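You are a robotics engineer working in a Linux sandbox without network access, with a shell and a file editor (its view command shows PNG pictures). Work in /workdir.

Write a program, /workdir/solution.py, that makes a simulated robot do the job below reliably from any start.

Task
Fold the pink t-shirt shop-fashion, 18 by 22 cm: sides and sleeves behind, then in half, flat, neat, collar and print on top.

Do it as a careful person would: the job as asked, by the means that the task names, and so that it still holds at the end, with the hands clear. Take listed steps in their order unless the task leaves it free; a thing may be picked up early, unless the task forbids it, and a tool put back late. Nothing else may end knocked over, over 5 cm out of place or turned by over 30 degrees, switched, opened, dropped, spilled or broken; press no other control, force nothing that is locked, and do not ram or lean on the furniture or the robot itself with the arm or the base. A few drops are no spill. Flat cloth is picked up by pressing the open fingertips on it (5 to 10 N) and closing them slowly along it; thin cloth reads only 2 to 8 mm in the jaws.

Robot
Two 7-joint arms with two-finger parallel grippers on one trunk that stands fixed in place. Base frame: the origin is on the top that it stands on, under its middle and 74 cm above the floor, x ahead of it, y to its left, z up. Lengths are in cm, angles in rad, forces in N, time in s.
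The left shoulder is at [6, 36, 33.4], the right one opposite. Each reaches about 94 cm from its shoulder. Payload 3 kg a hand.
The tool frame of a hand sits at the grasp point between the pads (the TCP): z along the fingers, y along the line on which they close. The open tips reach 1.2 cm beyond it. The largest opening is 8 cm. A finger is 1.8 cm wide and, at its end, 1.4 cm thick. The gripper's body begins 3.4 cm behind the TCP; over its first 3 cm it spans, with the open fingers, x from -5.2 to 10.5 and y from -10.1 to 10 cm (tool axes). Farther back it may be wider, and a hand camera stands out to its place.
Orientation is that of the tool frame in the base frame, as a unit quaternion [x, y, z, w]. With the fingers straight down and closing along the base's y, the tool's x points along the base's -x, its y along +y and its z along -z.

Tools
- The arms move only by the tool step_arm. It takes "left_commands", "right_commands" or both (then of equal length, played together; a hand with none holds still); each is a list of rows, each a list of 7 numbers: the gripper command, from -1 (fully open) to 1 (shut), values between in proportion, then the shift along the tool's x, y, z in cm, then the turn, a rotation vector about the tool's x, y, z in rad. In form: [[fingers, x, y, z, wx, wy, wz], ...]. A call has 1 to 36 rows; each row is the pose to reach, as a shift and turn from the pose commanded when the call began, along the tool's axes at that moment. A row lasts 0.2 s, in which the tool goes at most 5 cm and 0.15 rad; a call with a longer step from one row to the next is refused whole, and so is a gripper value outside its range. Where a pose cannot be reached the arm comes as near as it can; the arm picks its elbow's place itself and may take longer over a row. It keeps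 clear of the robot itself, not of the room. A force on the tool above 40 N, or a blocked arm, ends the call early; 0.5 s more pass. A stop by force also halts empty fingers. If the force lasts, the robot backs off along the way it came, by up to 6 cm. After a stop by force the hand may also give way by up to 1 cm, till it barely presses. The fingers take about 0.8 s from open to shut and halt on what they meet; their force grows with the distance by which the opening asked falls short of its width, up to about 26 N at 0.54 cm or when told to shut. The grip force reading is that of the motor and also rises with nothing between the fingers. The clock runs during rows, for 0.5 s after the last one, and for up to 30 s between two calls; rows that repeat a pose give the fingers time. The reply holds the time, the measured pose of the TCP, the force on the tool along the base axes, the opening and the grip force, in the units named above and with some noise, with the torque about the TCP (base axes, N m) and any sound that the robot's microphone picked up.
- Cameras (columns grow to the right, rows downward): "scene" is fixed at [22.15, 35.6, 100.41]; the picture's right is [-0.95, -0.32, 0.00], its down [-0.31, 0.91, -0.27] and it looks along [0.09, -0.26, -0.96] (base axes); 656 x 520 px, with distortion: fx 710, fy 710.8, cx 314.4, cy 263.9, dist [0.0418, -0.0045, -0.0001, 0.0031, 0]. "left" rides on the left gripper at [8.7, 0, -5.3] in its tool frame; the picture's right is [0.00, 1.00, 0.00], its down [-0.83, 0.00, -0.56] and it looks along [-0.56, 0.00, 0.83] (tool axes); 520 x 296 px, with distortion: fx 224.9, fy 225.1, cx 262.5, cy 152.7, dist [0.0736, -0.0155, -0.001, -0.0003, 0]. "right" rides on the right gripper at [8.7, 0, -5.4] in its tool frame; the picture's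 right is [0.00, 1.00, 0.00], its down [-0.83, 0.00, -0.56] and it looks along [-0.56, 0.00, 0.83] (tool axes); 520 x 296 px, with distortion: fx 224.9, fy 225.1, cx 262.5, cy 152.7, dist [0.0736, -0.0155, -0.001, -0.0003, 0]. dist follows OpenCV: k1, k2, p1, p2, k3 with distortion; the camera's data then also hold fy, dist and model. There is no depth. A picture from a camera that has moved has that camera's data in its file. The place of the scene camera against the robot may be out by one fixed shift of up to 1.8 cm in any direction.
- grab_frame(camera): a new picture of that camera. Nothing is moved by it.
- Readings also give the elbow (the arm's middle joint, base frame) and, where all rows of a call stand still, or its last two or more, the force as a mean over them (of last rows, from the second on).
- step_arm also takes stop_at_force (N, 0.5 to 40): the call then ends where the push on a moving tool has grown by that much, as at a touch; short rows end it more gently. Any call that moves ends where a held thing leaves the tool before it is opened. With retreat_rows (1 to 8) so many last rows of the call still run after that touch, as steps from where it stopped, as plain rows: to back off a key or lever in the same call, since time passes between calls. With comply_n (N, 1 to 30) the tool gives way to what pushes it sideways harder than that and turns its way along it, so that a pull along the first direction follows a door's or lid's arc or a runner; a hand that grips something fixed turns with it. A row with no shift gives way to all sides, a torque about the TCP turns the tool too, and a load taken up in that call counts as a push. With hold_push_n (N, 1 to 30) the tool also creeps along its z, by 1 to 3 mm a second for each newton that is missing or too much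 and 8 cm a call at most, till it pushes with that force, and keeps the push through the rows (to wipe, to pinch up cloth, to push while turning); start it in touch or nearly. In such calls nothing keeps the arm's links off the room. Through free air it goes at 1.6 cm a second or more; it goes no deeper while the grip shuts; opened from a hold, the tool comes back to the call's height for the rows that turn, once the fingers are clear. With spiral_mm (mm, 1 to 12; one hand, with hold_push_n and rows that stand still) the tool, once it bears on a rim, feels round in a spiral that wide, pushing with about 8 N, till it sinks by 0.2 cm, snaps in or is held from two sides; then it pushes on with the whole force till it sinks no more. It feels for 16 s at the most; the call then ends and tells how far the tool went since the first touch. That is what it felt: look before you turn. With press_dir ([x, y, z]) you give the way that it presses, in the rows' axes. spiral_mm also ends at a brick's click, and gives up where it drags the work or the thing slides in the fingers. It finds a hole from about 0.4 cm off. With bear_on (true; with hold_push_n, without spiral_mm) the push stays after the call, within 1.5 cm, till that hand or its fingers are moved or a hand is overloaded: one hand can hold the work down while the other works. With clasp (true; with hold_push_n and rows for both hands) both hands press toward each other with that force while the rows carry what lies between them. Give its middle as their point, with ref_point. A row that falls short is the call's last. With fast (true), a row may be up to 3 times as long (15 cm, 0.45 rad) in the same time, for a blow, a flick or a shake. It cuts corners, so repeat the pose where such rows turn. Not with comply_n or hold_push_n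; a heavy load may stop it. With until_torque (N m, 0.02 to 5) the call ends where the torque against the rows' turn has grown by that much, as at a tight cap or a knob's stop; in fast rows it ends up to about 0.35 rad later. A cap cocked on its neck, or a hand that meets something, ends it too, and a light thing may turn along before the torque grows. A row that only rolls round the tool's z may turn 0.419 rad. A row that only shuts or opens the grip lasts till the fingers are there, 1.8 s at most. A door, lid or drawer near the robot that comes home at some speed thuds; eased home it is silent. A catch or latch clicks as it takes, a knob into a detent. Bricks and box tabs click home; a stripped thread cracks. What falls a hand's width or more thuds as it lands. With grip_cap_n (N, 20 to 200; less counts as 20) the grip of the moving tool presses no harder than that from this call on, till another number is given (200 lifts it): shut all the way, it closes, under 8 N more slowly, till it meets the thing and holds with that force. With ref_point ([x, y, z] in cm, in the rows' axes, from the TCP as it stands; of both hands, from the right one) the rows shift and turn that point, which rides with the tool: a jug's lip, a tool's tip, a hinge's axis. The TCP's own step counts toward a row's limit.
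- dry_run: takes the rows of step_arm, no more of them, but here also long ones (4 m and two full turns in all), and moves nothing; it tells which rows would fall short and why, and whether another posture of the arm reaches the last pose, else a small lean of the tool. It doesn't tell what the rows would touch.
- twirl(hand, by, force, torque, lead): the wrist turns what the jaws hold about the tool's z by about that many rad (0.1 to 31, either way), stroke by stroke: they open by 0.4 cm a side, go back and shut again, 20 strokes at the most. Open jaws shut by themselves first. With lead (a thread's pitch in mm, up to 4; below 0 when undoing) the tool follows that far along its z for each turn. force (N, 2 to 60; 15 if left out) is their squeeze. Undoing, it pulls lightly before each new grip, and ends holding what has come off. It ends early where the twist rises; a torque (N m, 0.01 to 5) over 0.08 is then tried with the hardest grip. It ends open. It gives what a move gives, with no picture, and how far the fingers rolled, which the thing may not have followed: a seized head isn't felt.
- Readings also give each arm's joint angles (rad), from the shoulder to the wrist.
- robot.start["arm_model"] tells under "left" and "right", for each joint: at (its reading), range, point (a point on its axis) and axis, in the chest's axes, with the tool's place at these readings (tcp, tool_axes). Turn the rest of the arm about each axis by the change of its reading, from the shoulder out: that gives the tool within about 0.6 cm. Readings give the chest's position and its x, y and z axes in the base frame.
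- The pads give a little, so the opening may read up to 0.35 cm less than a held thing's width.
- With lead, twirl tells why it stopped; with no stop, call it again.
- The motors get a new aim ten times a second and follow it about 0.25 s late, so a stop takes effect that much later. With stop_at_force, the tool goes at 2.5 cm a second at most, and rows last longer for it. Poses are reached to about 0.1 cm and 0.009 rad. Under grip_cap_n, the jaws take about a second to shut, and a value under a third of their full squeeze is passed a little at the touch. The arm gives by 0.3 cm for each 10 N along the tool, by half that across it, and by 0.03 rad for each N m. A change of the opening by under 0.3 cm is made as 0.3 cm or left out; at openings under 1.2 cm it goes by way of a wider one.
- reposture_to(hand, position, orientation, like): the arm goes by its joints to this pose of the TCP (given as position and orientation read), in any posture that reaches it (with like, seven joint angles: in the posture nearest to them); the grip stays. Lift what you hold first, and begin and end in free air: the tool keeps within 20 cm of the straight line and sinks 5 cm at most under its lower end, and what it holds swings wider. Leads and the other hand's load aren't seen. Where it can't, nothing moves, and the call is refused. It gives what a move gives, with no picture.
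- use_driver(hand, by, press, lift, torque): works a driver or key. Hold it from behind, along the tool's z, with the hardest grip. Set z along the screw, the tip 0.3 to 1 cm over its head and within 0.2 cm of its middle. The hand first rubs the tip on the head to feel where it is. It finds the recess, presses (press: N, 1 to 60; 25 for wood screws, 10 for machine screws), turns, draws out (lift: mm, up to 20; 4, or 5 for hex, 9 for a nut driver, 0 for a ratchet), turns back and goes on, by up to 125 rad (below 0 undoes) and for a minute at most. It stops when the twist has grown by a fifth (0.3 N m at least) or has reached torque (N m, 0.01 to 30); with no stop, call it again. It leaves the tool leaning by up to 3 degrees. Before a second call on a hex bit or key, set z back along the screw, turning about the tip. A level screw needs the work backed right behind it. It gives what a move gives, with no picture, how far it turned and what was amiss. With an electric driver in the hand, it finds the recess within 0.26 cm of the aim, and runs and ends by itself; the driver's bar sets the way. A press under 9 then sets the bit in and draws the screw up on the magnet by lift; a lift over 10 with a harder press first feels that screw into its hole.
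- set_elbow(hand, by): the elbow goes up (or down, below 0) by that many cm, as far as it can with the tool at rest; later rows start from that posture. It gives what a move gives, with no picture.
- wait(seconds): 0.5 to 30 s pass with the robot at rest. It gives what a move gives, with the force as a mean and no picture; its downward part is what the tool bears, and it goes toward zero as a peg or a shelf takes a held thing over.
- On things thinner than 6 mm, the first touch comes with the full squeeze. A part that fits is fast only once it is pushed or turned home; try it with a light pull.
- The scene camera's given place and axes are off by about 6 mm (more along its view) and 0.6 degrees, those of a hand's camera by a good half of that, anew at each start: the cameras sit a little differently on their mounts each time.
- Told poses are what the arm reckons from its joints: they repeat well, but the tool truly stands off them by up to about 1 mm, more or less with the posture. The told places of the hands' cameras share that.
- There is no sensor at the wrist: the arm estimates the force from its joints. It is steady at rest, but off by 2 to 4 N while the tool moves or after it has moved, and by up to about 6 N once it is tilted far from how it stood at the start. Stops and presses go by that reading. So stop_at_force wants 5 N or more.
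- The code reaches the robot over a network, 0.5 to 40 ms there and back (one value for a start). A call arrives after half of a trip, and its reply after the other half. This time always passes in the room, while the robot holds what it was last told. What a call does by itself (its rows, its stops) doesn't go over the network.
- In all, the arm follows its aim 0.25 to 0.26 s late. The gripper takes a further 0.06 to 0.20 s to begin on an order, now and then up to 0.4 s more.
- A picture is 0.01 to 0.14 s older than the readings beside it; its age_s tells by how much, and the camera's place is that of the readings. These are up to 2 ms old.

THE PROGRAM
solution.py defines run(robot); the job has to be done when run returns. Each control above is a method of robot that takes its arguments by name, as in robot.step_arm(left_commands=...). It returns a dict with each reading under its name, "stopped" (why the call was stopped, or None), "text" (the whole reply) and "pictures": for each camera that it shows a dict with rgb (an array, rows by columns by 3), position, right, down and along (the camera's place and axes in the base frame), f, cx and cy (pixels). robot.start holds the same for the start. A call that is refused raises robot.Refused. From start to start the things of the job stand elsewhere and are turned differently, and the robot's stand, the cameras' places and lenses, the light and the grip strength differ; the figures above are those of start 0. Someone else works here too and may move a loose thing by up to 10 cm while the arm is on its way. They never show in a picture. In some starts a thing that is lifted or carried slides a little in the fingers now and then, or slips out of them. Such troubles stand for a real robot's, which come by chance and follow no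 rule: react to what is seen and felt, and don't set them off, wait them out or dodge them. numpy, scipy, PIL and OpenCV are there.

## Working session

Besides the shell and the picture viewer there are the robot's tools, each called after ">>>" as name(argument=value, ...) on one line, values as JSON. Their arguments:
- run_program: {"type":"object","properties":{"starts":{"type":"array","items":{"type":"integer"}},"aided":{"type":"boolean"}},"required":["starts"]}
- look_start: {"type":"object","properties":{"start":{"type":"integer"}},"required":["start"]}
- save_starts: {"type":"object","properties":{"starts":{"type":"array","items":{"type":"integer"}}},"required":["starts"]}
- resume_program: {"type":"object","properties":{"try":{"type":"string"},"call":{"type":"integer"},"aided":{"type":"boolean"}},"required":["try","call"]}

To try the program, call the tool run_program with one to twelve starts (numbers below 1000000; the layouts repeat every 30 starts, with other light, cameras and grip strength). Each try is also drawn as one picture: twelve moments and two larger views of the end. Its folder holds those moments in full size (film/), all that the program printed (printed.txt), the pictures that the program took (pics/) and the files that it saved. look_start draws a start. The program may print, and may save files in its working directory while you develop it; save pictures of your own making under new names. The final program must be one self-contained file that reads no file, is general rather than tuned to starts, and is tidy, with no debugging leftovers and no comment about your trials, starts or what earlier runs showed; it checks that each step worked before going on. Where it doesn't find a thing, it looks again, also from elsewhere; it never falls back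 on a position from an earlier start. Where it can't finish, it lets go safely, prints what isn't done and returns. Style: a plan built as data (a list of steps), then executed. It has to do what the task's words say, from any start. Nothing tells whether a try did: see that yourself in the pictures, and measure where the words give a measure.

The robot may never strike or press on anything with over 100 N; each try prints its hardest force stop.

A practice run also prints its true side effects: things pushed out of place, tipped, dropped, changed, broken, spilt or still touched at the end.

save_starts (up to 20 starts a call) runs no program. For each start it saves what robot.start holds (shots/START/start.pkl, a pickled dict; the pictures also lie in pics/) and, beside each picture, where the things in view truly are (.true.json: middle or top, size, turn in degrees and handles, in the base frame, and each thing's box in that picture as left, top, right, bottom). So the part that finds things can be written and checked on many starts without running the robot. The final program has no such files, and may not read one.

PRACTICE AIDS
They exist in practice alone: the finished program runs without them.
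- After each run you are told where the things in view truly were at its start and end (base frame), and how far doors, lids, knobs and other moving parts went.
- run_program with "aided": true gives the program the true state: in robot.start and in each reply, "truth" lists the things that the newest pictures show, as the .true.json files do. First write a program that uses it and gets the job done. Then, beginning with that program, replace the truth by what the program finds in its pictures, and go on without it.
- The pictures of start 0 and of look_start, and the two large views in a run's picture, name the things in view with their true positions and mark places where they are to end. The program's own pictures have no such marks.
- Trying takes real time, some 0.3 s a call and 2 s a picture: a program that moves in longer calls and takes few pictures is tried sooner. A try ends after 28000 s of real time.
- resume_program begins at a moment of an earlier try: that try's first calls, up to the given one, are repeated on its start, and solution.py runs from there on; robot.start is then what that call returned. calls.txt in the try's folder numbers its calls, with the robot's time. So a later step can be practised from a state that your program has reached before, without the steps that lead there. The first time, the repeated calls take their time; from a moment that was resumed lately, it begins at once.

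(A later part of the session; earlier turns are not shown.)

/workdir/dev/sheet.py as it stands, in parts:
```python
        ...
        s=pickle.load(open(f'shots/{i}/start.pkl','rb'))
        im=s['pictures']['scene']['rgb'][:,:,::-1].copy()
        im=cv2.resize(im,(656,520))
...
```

View /workdir/dev/sheet0.png

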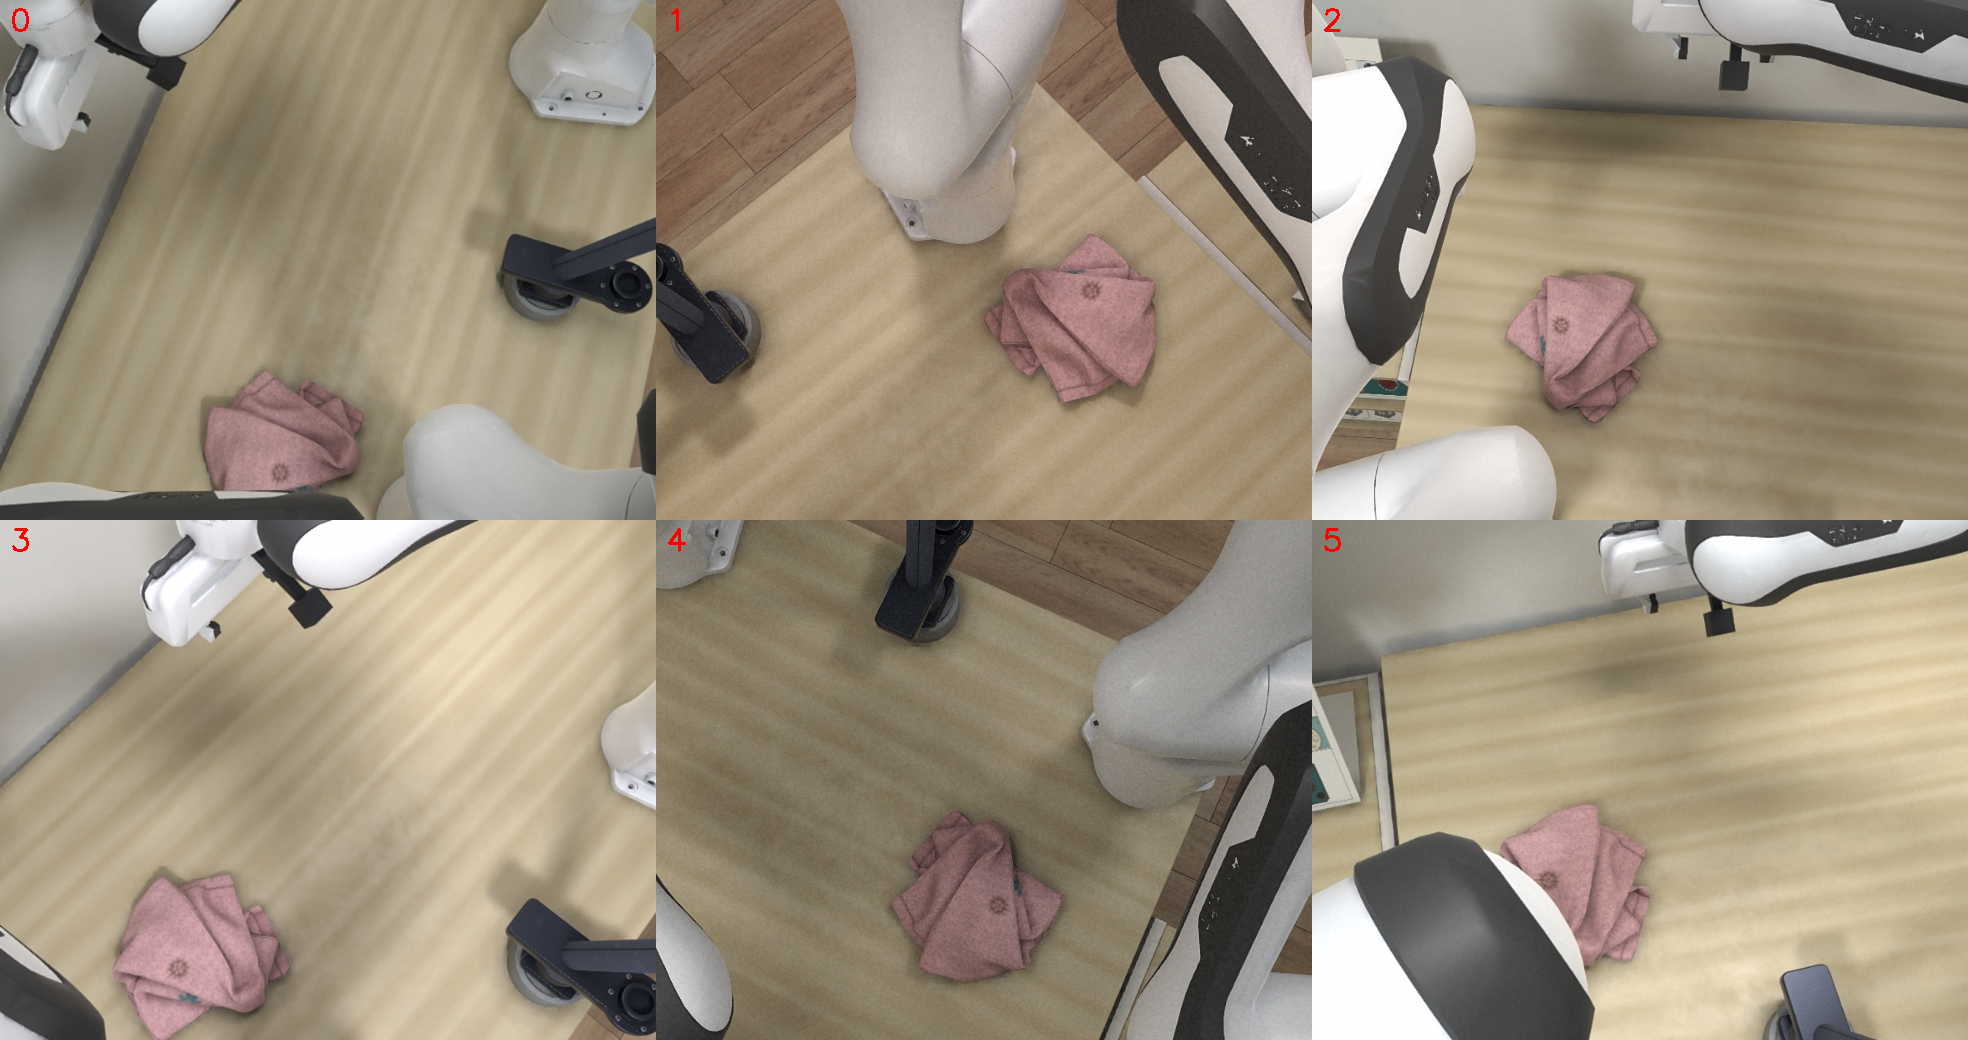

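View /workdir/dev/sheet6.png

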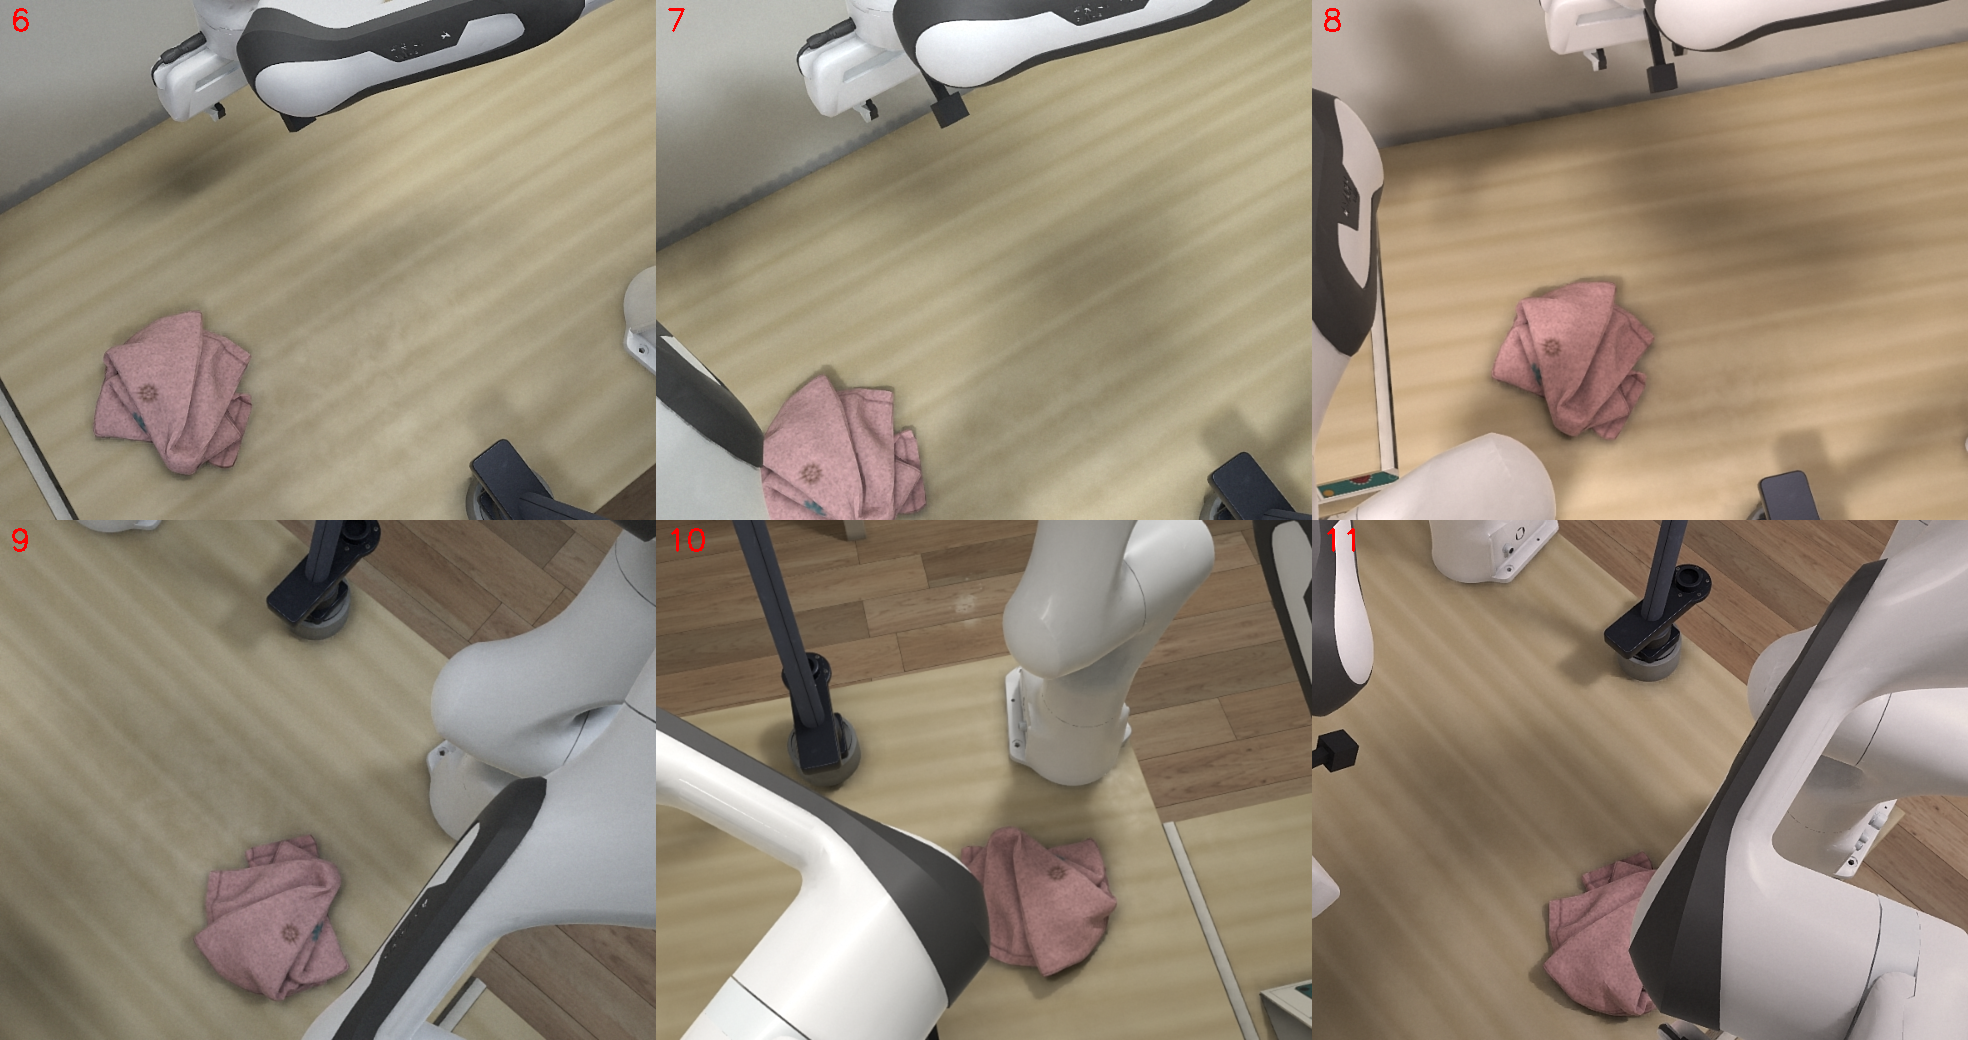

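View /workdir/dev/sheet12.png

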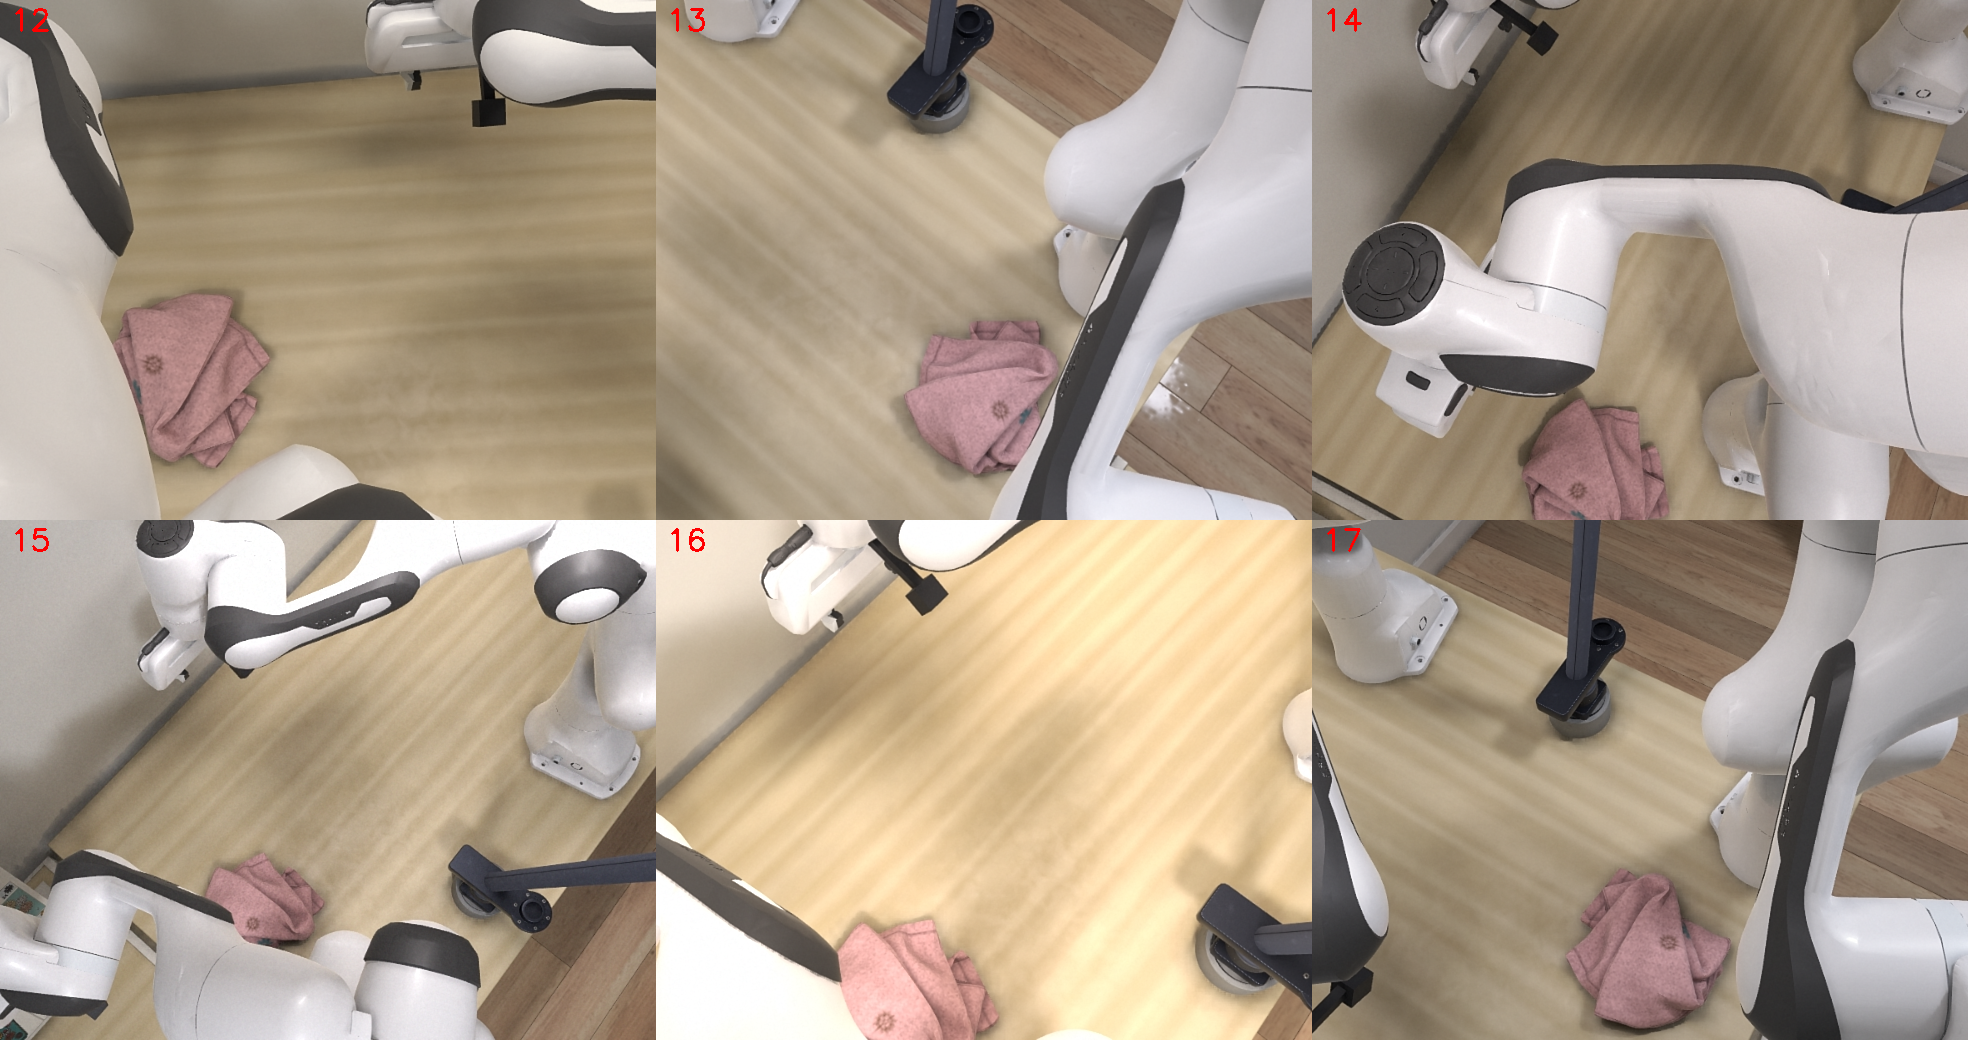

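View /workdir/dev/sheet24.png

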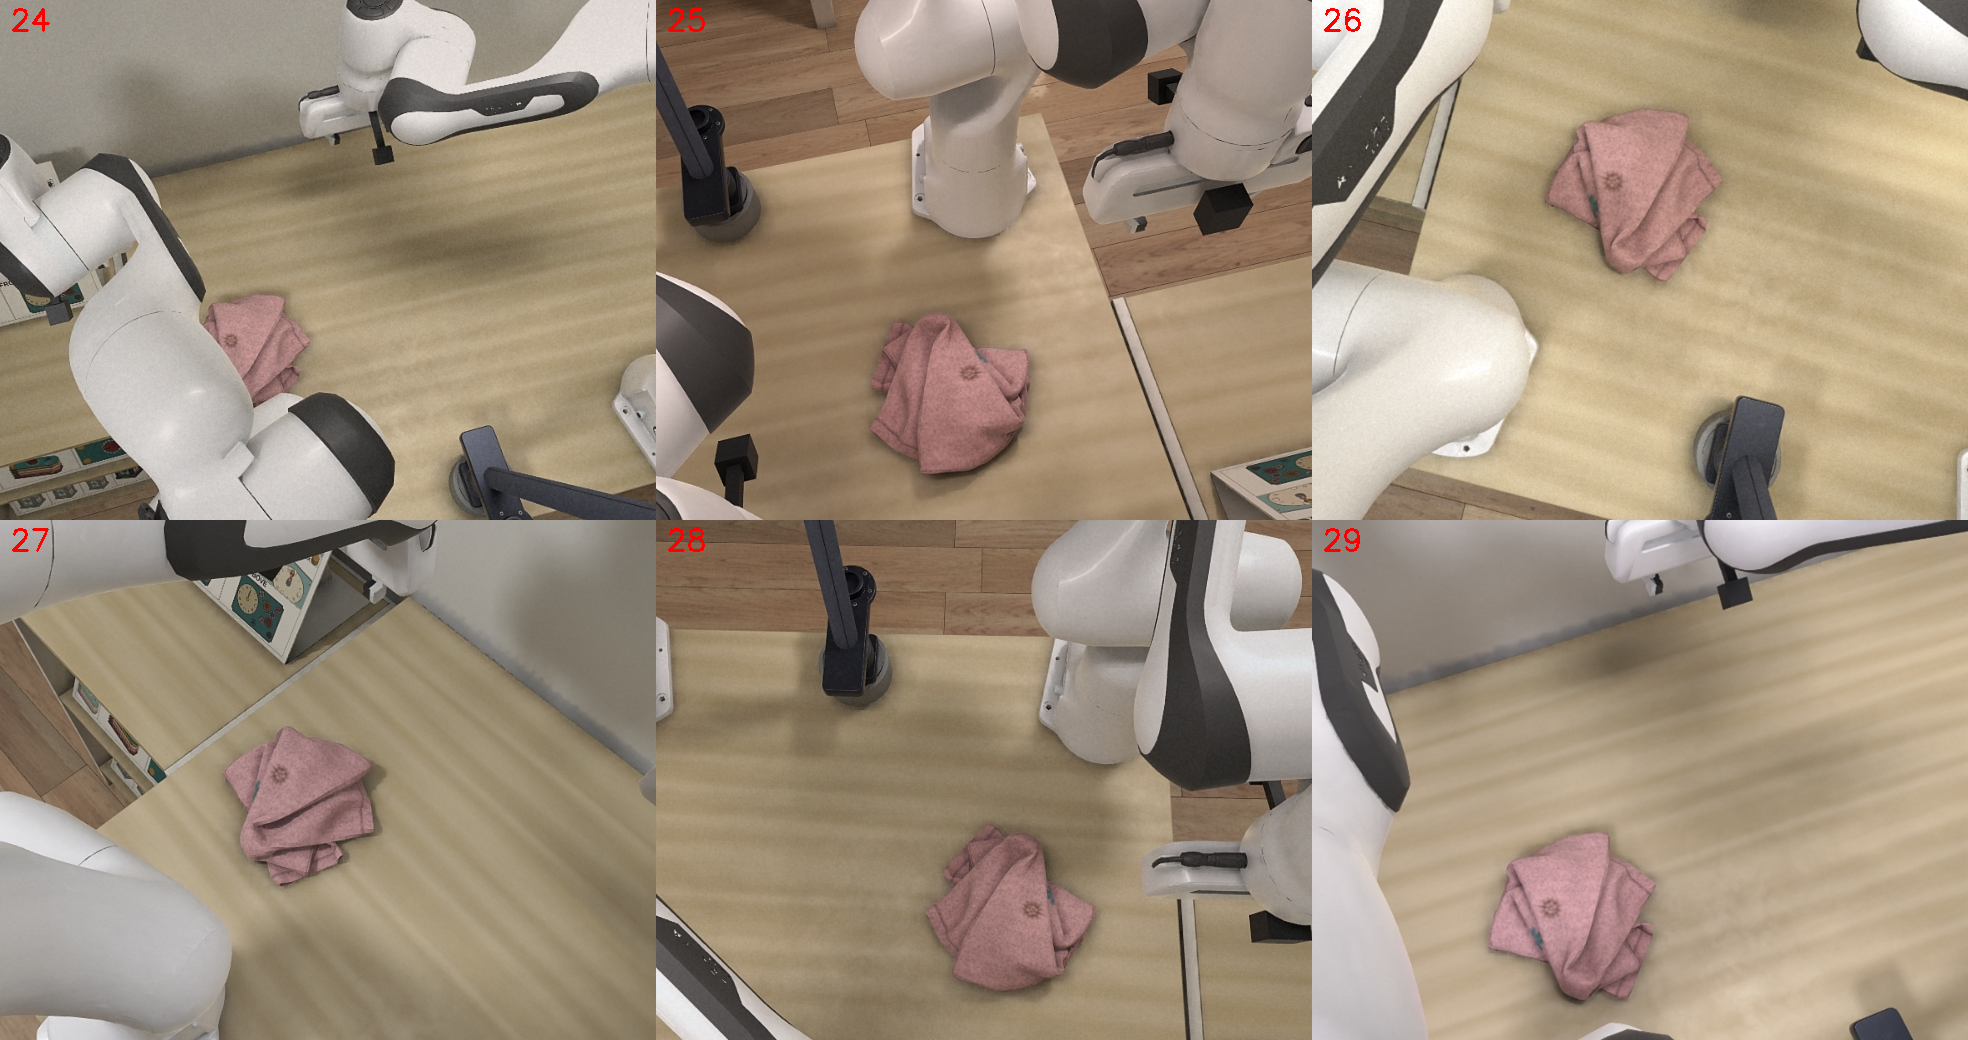

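```bash
cd /workdir; cat > dev/geo.py <<'E'
import numpy as np,cv2
def project(cam,P):
    P=np.asarray(P,float)-np.asarray(cam['position'])
    z=P@np.asarray(cam['along']); z=np.where(z>1e-3,z,np.nan)
    x=P@np.asarray(cam['right'])/z; y=P@np.asarray(cam['down'])/z
    k1,k2,p1,p2,k3=cam.get('dist',[0]*5)
    r=x*x+y*y; r=np.where(r<3,r,np.nan)
    s=1+k1*r+k2*r*r+k3*r**3
    u=x*s+2*p1*x*y+p2*(r+2*x*x); v=y*s+p1*(r+2*y*y)+2*p2*x*y
    return np.stack([cam['f']*u+cam['cx'],cam.get('fy',cam['f'])*v+cam['cy']],-1)
def top(cam,rgb,x0=-15,x1=85,y0=-60,y1=80,res=4,z=0,grid=True):
    xs=x1-np.arange(int((x1-x0)*res))/res; ys=y1-np.arange(int((y1-y0)*res))/res
    X,Y=np.meshgrid(xs,ys,indexing='ij')
    uv=np.nan_to_num(project(cam,np.stack([X,Y,0*X+z],-1)),nan=-9).astype(np.float32)
    im=cv2.remap(rgb,uv[...,0],uv[...,1],cv2.INTER_CUBIC)
    if grid:
        for x in range(int(np.ceil(x0/10))*10,int(x1)+1,10):
            r=int((x1-x)*res); cv2.putText(im,str(x),(0,r),0,.35,(255,255,0),1)
            for y in range(int(np.ceil(y0/10))*10,int(y1)+1,10):
                c=int((y1-y)*res); cv2.circle(im,(c,r),1,(0,0,255),-1)
        for y in range(int(np.ceil(y0/10))*10,int(y1)+1,10):
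            cv2.putText(im,str(y),(int((y1-y)*res),10),0,.35,(255,255,0),1)
    return im
E
cat > dev/s2.py <<'E'
import pickle,json
from geo import *
ims=[]
for i in [0,1,2,5,12,14,15,24,27,23,25,28]:
    s=pickle.load(open(f'../shots/{i}/start.pkl','rb'))
    p=s['pictures']['scene']
    im=top(p,p['rgb'],res=3.5)
    cv2.putText(im,str(i),(30,40),0,1,(255,0,0),2)
    ims.append(im)
cv2.imwrite('v.png',np.vstack([np.hstack(ims[i:i+4]) for i in (0,4,8)])[:,:,::-1])
for i in range(30):
    t=json.load(open(f'../shots/{i}/pics/000_scene.true.json'))['things'][0]
    o=np.array(t['own_corners']); d=o[2]-o[3]
    s=pickle.load(open(f'../shots/{i}/start.pkl','rb'))
    print(i,t['centre'],round(np.degrees(np.arctan2(d[1],d[0])),1),s['left_position'],s['right_position'],s['arm_model']['left']['point'][0],s['arm_model']['right']['point'][0])
E
cd dev; python3 s2.py
```

```text
0 [28.0, 33.8, 2.2] 41.2 [39.43, 55.94, 33.64] [55.81, 4.57, 34.83] [6.0, 36.0, 0.0] [6.0, -36.0, 0.0]
1 [29.2, 36.5, 2.2] 48.4 [45.58, 47.75, 36.15] [55.2, 9.43, 30.0] [6.0, 36.0, 0.0] [6.0, -36.0, 0.0]
2 [32.2, 25.9, 2.2] 12.6 [36.69, 45.38, 31.26] [55.1, 9.95, 35.65] [6.0, 36.0, 0.0] [6.0, -36.0, 0.0]
3 [35.5, 28.7, 2.2] 31.2 [45.15, 49.77, 33.68] [48.49, 0.03, 35.05] [6.0, 36.0, 0.0] [6.0, -36.0, 0.0]
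4 [33.5, 23.7, 2.2] 38.1 [38.24, 48.47, 31.27] [55.64, 6.3, 33.55] [6.0, 36.0, 0.0] [6.0, -36.0, 0.0]
5 [25.8, 23.6, 2.2] 25.5 [42.3, 53.46, 36.18] [48.45, 3.05, 25.5] [6.0, 36.0, 0.0] [6.0, -36.0, 0.0]
6 [36.6, 26.9, 2.2] 3.6 [42.44, 54.01, 29.42] [54.0, 0.78, 27.26] [6.0, 36.0, 0.0] [6.0, -36.0, 0.0]
7 [33.1, 37.7, 2.2] 32.9 [40.02, 55.39, 34.26] [56.15, 10.47, 30.18] [6.0, 36.0, 0.0] [6.0, -36.0, 0.0]
8 [29.0, 20.4, 2.2] 12.2 [37.24, 45.91, 28.7] [53.74, 6.08, 28.86] [6.0, 36.0, 0.0] [6.0, -36.0, 0.0]
9 [37.9, 26.1, 2.2] 18.2 [45.77, 49.14, 31.96] [52.5, 0.18, 35.79] [6.0, 36.0, 0.0] [6.0, -36.0, 0.0]
10 [28.5, 25.3, 2.2] 42.3 [45.27, 52.48, 32.88] [55.44, 7.74, 35.9] [6.0, 36.0, 0.0] [6.0, -36.0, 0.0]
11 [35.2, 29.7, 2.2] 30.8 [43.55, 52.31, 36.28] [55.73, 5.18, 32.04] [6.0, 36.0, 0.0] [6.0, -36.0, 0.0]
12 [30.8, 43.1, 2.2] 15.3 [39.86, 56.08, 30.08] [53.01, 8.82, 26.34] [6.0, 36.0, 0.0] [6.0, -36.0, 0.0]
13 [30.7, 32.6, 2.2] 2.1 [42.57, 53.64, 34.71] [55.15, 1.94, 29.13] [6.0, 36.0, 0.0] [6.0, -36.0, 0.0]
14 [25.0, 52.8, 2.2] 0.0 [40.47, 44.38, 27.39] [60.72, 9.5, 27.02] [6.0, 36.0, 0.0] [6.0, -36.0, 0.0]
15 [29.0, 29.6, 2.2] 47.5 [41.24, 53.3, 29.11] [56.19, 6.59, 34.61] [6.0, 36.0, 0.0] [6.0, -36.0, 0.0]
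16 [28.9, 32.4, 2.2] 31.5 [46.07, 48.87, 30.58] [54.57, 4.0, 32.53] [6.0, 36.0, 0.0] [6.0, -36.0, 0.0]
17 [29.1, 28.6, 2.2] 45.4 [39.75, 54.18, 29.14] [60.63, 10.1, 26.57] [6.0, 36.0, 0.0] [6.0, -36.0, 0.0]
18 [29.6, 32.8, 2.2] 45.2 [38.51, 53.18, 28.48] [59.45, 7.28, 25.61] [6.0, 36.0, 0.0] [6.0, -36.0, 0.0]
19 [34.2, 28.3, 2.2] 29.5 [33.88, 44.61, 31.56] [53.23, 9.13, 34.79] [6.0, 36.0, 0.0] [6.0, -36.0, 0.0]
20 [31.2, 30.4, 2.2] 15.9 [45.79, 49.09, 32.91] [53.97, 6.93, 32.61] [6.0, 36.0, 0.0] [6.0, -36.0, 0.0]
21 [38.0, 40.4, 2.2] 31.2 [38.37, 49.07, 31.09] [55.56, 5.11, 32.42] [6.0, 36.0, 0.0] [6.0, -36.0, 0.0]
22 [36.0, 33.7, 2.2] 47.3 [41.14, 48.33, 30.15] [54.16, 10.9, 27.28] [6.0, 36.0, 0.0] [6.0, -36.0, 0.0]
23 [31.9, 46.4, 2.2] 30.3 [44.8, 53.32, 35.35] [55.56, 6.77, 31.67] [6.0, 36.0, 0.0] [6.0, -36.0, 0.0]
24 [33.1, 31.6, 2.2] 3.6 [39.82, 52.58, 33.48] [54.7, 5.07, 27.3] [6.0, 36.0, 0.0] [6.0, -36.0, 0.0]
25 [35.0, 26.2, 2.2] 24.4 [32.18, 49.91, 31.88] [55.47, 7.81, 27.66] [6.0, 36.0, 0.0] [6.0, -36.0, 0.0]
26 [29.0, 20.0, 2.2] 31.2 [35.12, 41.5, 31.24] [48.47, 2.26, 26.31] [6.0, 36.0, 0.0] [6.0, -36.0, 0.0]
27 [35.3, 44.6, 2.2] 35.5 [44.42, 47.06, 36.25] [48.39, 3.13, 29.25] [6.0, 36.0, 0.0] [6.0, -36.0, 0.0]
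28 [34.8, 22.8, 2.2] 13.7 [35.1, 42.11, 32.12] [64.8, 5.34, 28.65] [6.0, 36.0, 0.0] [6.0, -36.0, 0.0]
29 [32.0, 26.2, 2.2] 11.1 [45.84, 49.07, 31.78] [57.11, 1.28, 27.03] [6.0, 36.0, 0.0] [6.0, -36.0, 0.0]
```

View /workdir/dev/v.png

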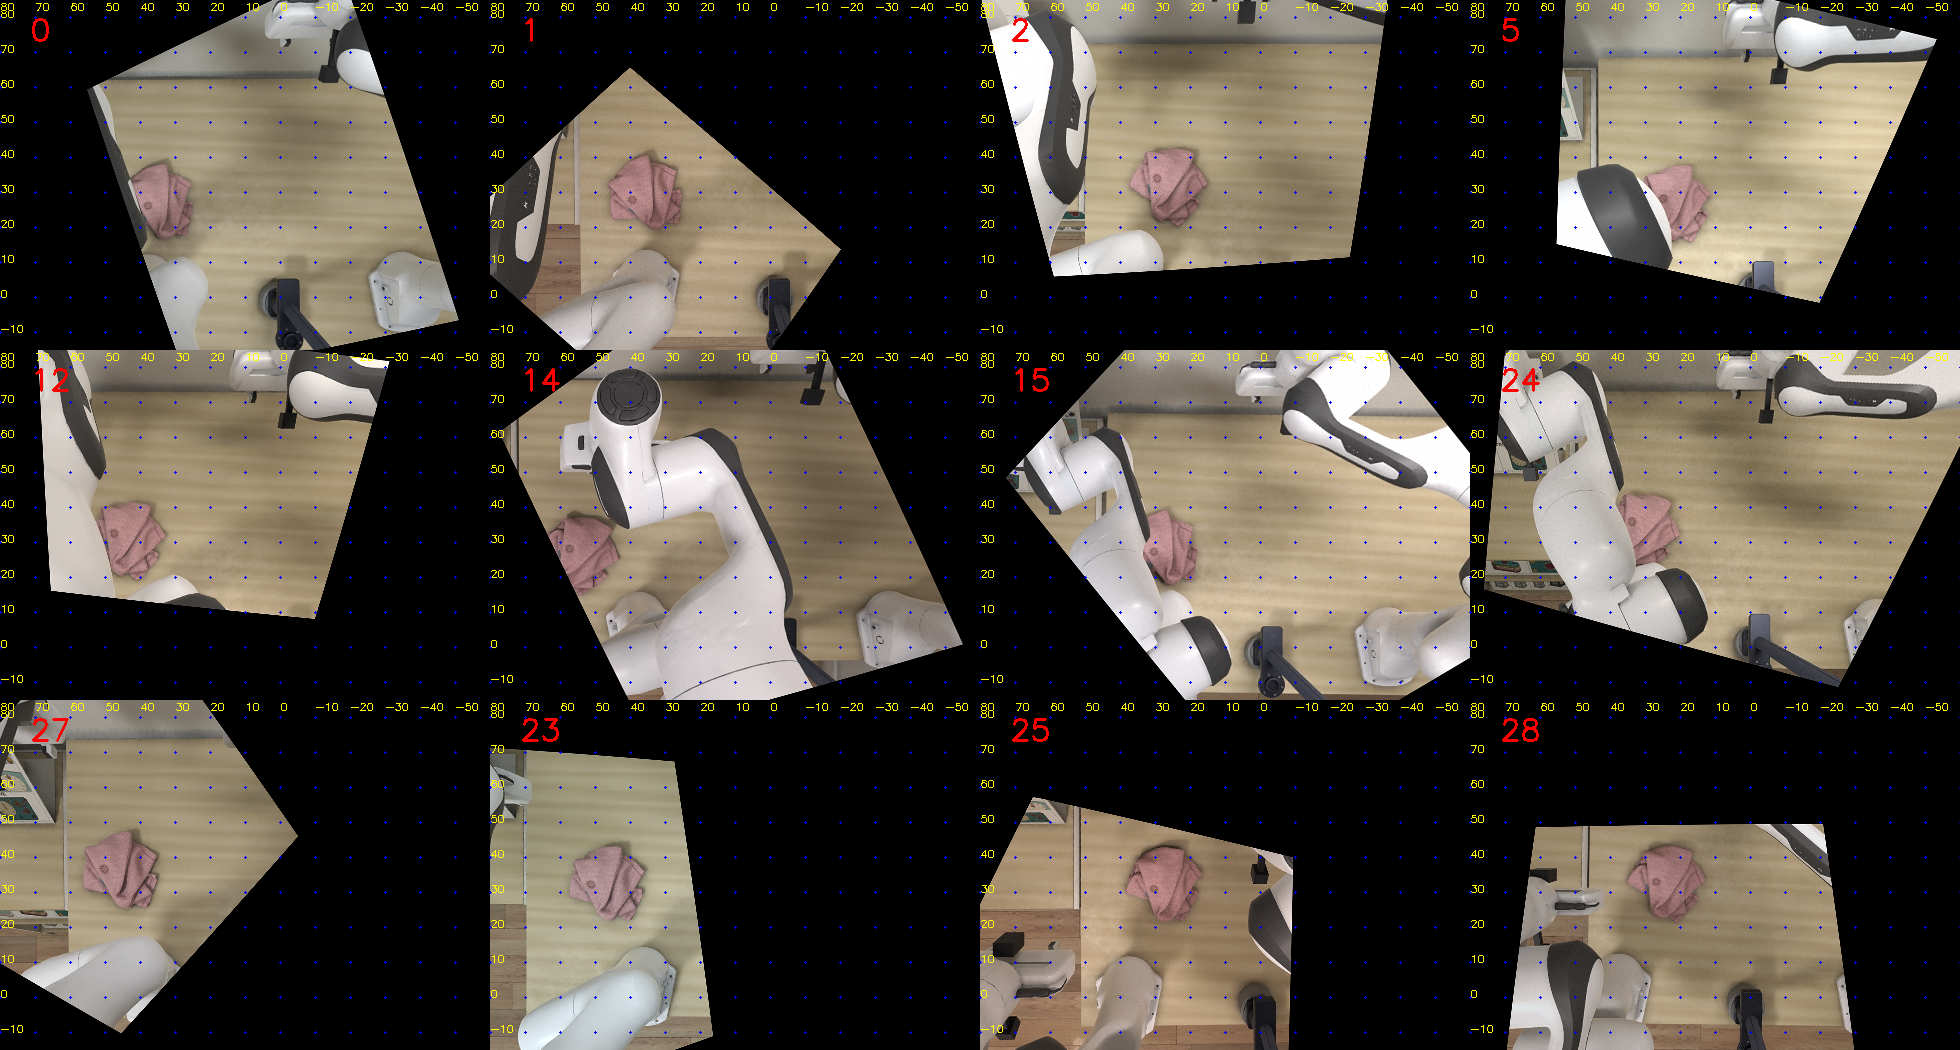

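```bash
cd /workdir; cat > dev/lib0.py <<'E'
import numpy as np, cv2, time, pickle
from scipy.spatial.transform import Rotation as Rot, Slerp
DOWN=np.diag([-1.,1.,-1.])
def ori(yaw=0,pitch=0,roll=0):
    """fingers down, turned by yaw about the vertical; pitch>0 tips the fingers forward (away from the camera side)"""
    return Rot.from_euler('z',yaw,degrees=True).as_matrix()@Rot.from_euler('x',roll,degrees=True).as_matrix()@Rot.from_euler('y',-pitch,degrees=True).as_matrix()@DOWN
def g_of(cm): return float(np.clip(1-cm/4,-1,1))
class Bot:
    def __init__(s,robot):
        s.r=robot; s.last=robot.start; s.n=0; s.t0=time.time()
        s.g={h:(g_of(s.last[h+'_opening']) if s.last[h+'_opening']>1.2 else 1.) for h in('left','right')}
    def pose(s,h):
        return np.array(s.last[h+'_position'],float),Rot.from_quat(s.last[h+'_orientation']).as_matrix()
    def log(s,tag=''):
        l=s.last
        print(f"[{tag}] t={l['time_s']} real={time.time()-s.t0:.0f} stop={l['stopped']}",*[f"| {h[0]} {l[h+'_position']} F{l[h+'_force']} o{l[h+'_opening']} g{l[h+'_grasp_force']}" for h in('left','right')])
    def play(s,tr,**kw):
        n=len(next(iter(tr.values())))
        for i in range(0,n,36):
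            a={}
            for h,t in tr.items():
                p0,R0=s.pose(h)
                a[h+'_commands']=[[float(g),*map(float,R0.T@(p-p0)),*map(float,Rot.from_matrix(R0.T@R).as_rotvec())] for p,R,g in t[i:i+36]]
                s.g[h]=t[i:i+36][-1][2]
            s.last=s.r.step_arm(**a,**kw)
            if s.last['stopped']: break
        return s.last
    def traj(s,ways,v=4.5,w=.13):
        """ways: list of dict hand->(p,R,g) (None keeps)"""
        hs=sorted({h for w_ in ways for h in w_ if h in('left','right')})
        cur={h:(*s.pose(h),s.g[h]) for h in hs}; tr={h:[] for h in hs}
        for w_ in ways:
            nx={}
            for h in hs:
                t=tuple(w_.get(h,()))+(None,)*3
                nx[h]=tuple(cur[h][i] if t[i] is None else (np.array(t[i],float) if i<2 else t[i]) for i in range(3))
            n=max([w_.get('n',1)]+[int(np.ceil(max(np.linalg.norm(nx[h][0]-cur[h][0])/w_.get('v',v),Rot.from_matrix(cur[h][1].T@nx[h][1]).magnitude()/w_.get('w',w)))) for h in hs])
            for h in hs:
                rv=Rot.from_matrix(cur[h][1].T@nx[h][1]).as_rotvec()
                for k in range(1,n+1):
                    f=k/n
                    tr[h].append((cur[h][0]+f*(nx[h][0]-cur[h][0]),cur[h][1]@Rot.from_rotvec(f*rv).as_matrix(),cur[h][2]+f*(nx[h][2]-cur[h][2])))
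            cur=nx
        return tr
    def go(s,*ways,v=4.5,w=.13,tag='go',**kw):
        s.play(s.traj(ways,v,w),**kw); s.log(tag); return s.last
    def snap(s,*cams,name=''):
        out={}
        for c in cams:
            r=s.r.grab_frame(camera=c); out[c]=r['pictures'][c]
            if 'truth' in r: print('truth',[t for t in r['truth'] if 'shirt' in t['name']])
        pickle.dump(out,open(f'snap_{s.n:02d}{name}.pkl','wb')); s.n+=1
        return out
    def lookpose(s,cam,yaw=0,tilt=0):
        R=ori(yaw,tilt-34.2)
        return np.array(cam,float)-R@np.array([8.7,0,-5.3]),R
E
cat > dev/e.py <<'E'
def run(robot):
    b=Bot(robot)
    b.go({'right':([35,-25,35],ori())},{'left':b.lookpose([33,33,35])})
    print(b.last['text']); print(b.last['pictures'].keys())
    b.snap('left','scene')
    b.go({'left':b.lookpose([33,33,24])})
    b.snap('left')
    b.go({'left':b.lookpose([36,10,55])})
    print(b.last['text'])
    b.snap('left')
E
cat > dev/mk.sh <<'E'
cat /workdir/dev/lib0.py /workdir/dev/e.py > /workdir/solution.py
E
sh dev/mk.sh
```

```text
(no output)
```

>>> run_program(starts=[0], aided=true)

```text
start 0: the program ran to its end; ended at 7 s after 7 calls; force stops 0; side effects: none; picture: runs/004_start0/film.png
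truly, at the start (base frame, cm): pink t-shirt middle [28.0, 33.8, 2.2], its own corners (two of the hem, then the upper outer ends) [[31.8, 29.7, 0.3], [27.3, 34.0, 0.2], [32.9, 38.8, 0.1], [18.4, 26.1, 0.2]], the middle of its top edge [23.3, 37.1, 0.2], 22% lying open; gear clock leaflet middle [50.3, 76.5, 9.3], turned -90.0 degrees
truly, at the end (base frame, cm): pink t-shirt middle [28.0, 33.8, 2.2], its own corners (two of the hem, then the upper outer ends) [[31.8, 29.7, 0.3], [27.3, 34.0, 0.2], [32.9, 38.8, 0.1], [18.4, 26.1, 0.2]], the middle of its top edge [23.3, 37.1, 0.2], 22% lying open
eft joints allow a turn about the tool's z of: [3.665, -2.094]
right joints allow a turn about the tool's z of: [2.443, -5.061]
chest position: [-0.0, 0.01, 33.41]
chest axes: [[1.0, 0.0, 0.0], [0.0, 1.0, 0.0], [0.0, 0.0, 1.0]]
dict_keys([])
truth [{'name': 'pink t-shirt', 'centre': [28.0, 33.8, 2.2], 'corners': [[18.6, 24.9, 0.6], [33.0, 23.8, 1.5], [37.0, 37.0, 1.7], [21.8, 43.0, 1.1]], 'top_z': 6.5, 'own_corners': [[31.8, 29.7, 0.3], [27.3, 34.0, 0.2], [32.9, 38.8, 0.1], [18.4, 26.1, 0.2]], 'lies_open': 0.22, 'neck': [23.3, 37.1, 0.2]}]
truth [{'name': 'pink t-shirt', 'centre': [28.0, 33.8, 2.2], 'corners': [[18.6, 24.9, 0.6], [33.0, 23.8, 1.5], [37.0, 37.0, 1.7], [21.8, 43.0, 1.1]], 'top_z': 6.5, 'own_corners': [[31.8, 29.7, 0.3], [27.3, 34.0, 0.2], [32.9, 38.8, 0.1], [18.4, 26.1, 0.2]], 'lies_open': 0.22, 'neck': [23.3, 37.1, 0.2]}]
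[go] t=4.8 real=5 stop=None | l [37.15, 33.0, 14.74] F[-1.0, -1.9, -0.7] o8.01 g0.0 | r [34.97, -25.03, 35.02] F[-1.0, 0.8, 1.2] o8.01 g0.0
truth [{'name': 'pink t-shirt', 'centre': [28.0, 33.8, 2.2], 'corners': [[18.6, 24.9, 0.6], [33.0, 23.8, 1.5], [37.0, 37.0, 1.7], [21.8, 43.0, 1.1]], 'top_z': 6.5, 'own_corners': [[31.8, 29.7, 0.3], [27.3, 34.0, 0.2], [32.9, 38.8, 0.1], [18.4, 26.1, 0.2]], 'lies_open': 0.22, 'neck': [23.3, 37.1, 0.2]}]
[go] t=7.1 real=8 stop=None | l [40.21, 10.02, 45.73] F[-1.3, -2.2, -0.3] o8.01 g0.2 | r [34.97, -25.03, 35.02] F[-1.0, 0.9, 1.1] o8.01 g0.1
time_s: 7.1
left_position: [40.21, 10.02, 45.73]
left_orientation: [0.0, 0.957, 0.003, -0.291]
left_force: [-1.3, -2.2, -0.3]
left_moment: [0.44, 0.17, -0.29]
left_opening: 8.01
left_grasp_force: 0.2
left_joint angles: [-0.138, -0.096, 0.607, 1.815, 0.318, 1.937, 0.487]
left_elbow: [10.29, 31.8, 65.5]
right_position: [34.97, -25.03, 35.02]
right_orientation: [0.0, 1.0, 0.0, 0.0]
right_force: [-1.0, 0.9, 1.1]
right_moment: [0.01, -0.07, -0.06]
right_opening: 8.01
right_grasp_force: 0.1
right_joint angles: [0.461, -0.794, -0.086, 2.721, -0.066, 1.215, 0.422]
right_elbow: [-8.71, -44.1, 61.4]
left joints allow a turn about the tool's z of: [4.014, -1.571]
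chest position: [-0.0, 0.01, 33.41]
chest axes: [[1.0, 0.0, 0.0], [0.0, 1.0, 0.0], [0.0, 0.0, 1.0]]
truth [{'name': 'pink t-shirt', 'centre': [28.0, 33.8, 2.2], 'corners': [[18.6, 24.9, 0.6], [33.0, 23.8, 1.5], [37.0, 37.0, 1.7], [21.8, 43.0, 1.1]], 'top_z': 6.5, 'own_corners': [[31.8, 29.7, 0.3], [27.3, 34.0, 0.2], [32.9, 38.8, 0.1], [18.4, 26.1, 0.2]], 'lies_open': 0.22, 'neck': [23.3, 37.1, 0.2]}]
```

```bash
cd /workdir; ls -R runs/004_start0 | head -50; cat runs/004_start0/calls.txt | cut -c1-200; head -40 runs/004_start0/printed.txt | cut -c1-200; cat > dev/mont.py <<'E'
import sys,cv2,numpy as np,glob
# mont.py scale cols files...
sc=float(sys.argv[1]); cols=int(sys.argv[2]); fs=sys.argv[3:]
ims=[cv2.resize(cv2.imread(f),None,fx=sc,fy=sc,interpolation=cv2.INTER_CUBIC if sc>1 else cv2.INTER_AREA) for f in fs]
for im,f in zip(ims,fs): cv2.putText(im,f.split('/')[-1][:-4],(5,18),0,.55,(0,0,255),1)
rows=[]
for i in range(0,len(ims),cols):
    r=ims[i:i+cols]; H=max(x.shape[0] for x in r)
    rows.append(np.hstack([np.pad(x,((0,H-x.shape[0]),(0,0),(0,0))) for x in r]))
W=max(r.shape[1] for r in rows)
cv2.imwrite('/workdir/dev/v.png',np.vstack([np.pad(r,((0,0),(0,W-r.shape[1]),(0,0))) for r in rows]))
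E
python3 dev/mont.py 1.8 2 runs/004_start0/pics/*left.png
```

```text
runs/004_start0:
calls.txt
film
film.png
pics
printed.txt
snap_00.pkl
snap_01.pkl
snap_02.pkl
solution.py

runs/004_start0/film:
00_0s.png
01_0s.png
02_0s.png
03_4s.png
04_4s.png
05_4s.png
06_4s.png
07_4s.png
08_4s.png
09_7s.png
10_7s.png
11_7s.png

runs/004_start0/pics:
000_left.json
000_left.png
000_right.json
000_right.png
000_scene.json
000_scene.png
002_left.json
002_left.png
003_scene.json
003_scene.png
005_left.json
005_left.png
007_left.json
007_left.png
1 3.6 s step_arm
2 3.6 s grab_frame
3 3.6 s grab_frame
4 4.8 s step_arm
5 4.8 s grab_frame
6 7.1 s step_arm
7 7.1 s grab_frame
[go] t=3.6 real=3 stop=None | l [37.26, 32.89, 25.72] F[-0.8, -2.2, 0.1] o8.01 g0.1 | r [34.97, -25.04, 35.01] F[-0.7, 0.7, 1.2] o8.01 g0.0
time_s: 3.6
left_position: [37.26, 32.89, 25.72]
left_orientation: [0.001, 0.956, 0.003, -0.295]
left_force: [-0.8, -2.2, 0.1]
left_moment: [0.44, 0.18, -0.26]
left_opening: 8.01
left_grasp_force: 0.1
left_joint angles: [-0.311, -0.243, 0.377, 2.491, 0.099, 1.478, -0.012]
left_elbow: [6.81, 33.1, 65.93]
right_position: [34.97, -25.04, 35.01]
right_orientation: [0.0, 1.0, 0.0, 0.0]
right_force: [-0.7, 0.7, 1.2]
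right_moment: [0.09, -0.05, -0.12]
right_opening: 8.01
right_grasp_force: 0.0
right_joint angles: [0.461, -0.794, -0.087, 2.721, -0.066, 1.215, 0.422]
right_elbow: [-8.71, -44.1, 61.4]
left joints allow a turn about the tool's z of: [3.665, -2.094]
right joints allow a turn about the tool's z of: [2.443, -5.061]
chest position: [-0.0, 0.01, 33.41]
chest axes: [[1.0, 0.0, 0.0], [0.0, 1.0, 0.0], [0.0, 0.0, 1.0]]
dict_keys([])
truth [{'name': 'pink t-shirt', 'centre': [28.0, 33.8, 2.2], 'corners': [[18.6, 24.9, 0.6], [33.0, 23.8, 1.5], [37.0, 37.0, 1.7], [21.8, 43.0, 1.1]], 'top_z': 6.5, 'own_corners': [[31.8, 29.7, 0.3], [
truth [{'name': 'pink t-shirt', 'centre': [28.0, 33.8, 2.2], 'corners': [[18.6, 24.9, 0.6], [33.0, 23.8, 1.5], [37.0, 37.0, 1.7], [21.8, 43.0, 1.1]], 'top_z': 6.5, 'own_corners': [[31.8, 29.7, 0.3], [
[go] t=4.8 real=5 stop=None | l [37.15, 33.0, 14.74] F[-1.0, -1.9, -0.7] o8.01 g0.0 | r [34.97, -25.03, 35.02] F[-1.0, 0.8, 1.2] o8.01 g0.0
truth [{'name': 'pink t-shirt', 'centre': [28.0, 33.8, 2.2], 'corners': [[18.6, 24.9, 0.6], [33.0, 23.8, 1.5], [37.0, 37.0, 1.7], [21.8, 43.0, 1.1]], 'top_z': 6.5, 'own_corners': [[31.8, 29.7, 0.3], [
[go] t=7.1 real=8 stop=None | l [40.21, 10.02, 45.73] F[-1.3, -2.2, -0.3] o8.01 g0.2 | r [34.97, -25.03, 35.02] F[-1.0, 0.9, 1.1] o8.01 g0.1
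time_s: 7.1
left_position: [40.21, 10.02, 45.73]
left_orientation: [0.0, 0.957, 0.003, -0.291]
left_force: [-1.3, -2.2, -0.3]
left_moment: [0.44, 0.17, -0.29]
left_opening: 8.01
left_grasp_force: 0.2
left_joint angles: [-0.138, -0.096, 0.607, 1.815, 0.318, 1.937, 0.487]
left_elbow: [10.29, 31.8, 65.5]
right_position: [34.97, -25.03, 35.02]
right_orientation: [0.0, 1.0, 0.0, 0.0]
right_force: [-1.0, 0.9, 1.1]
```

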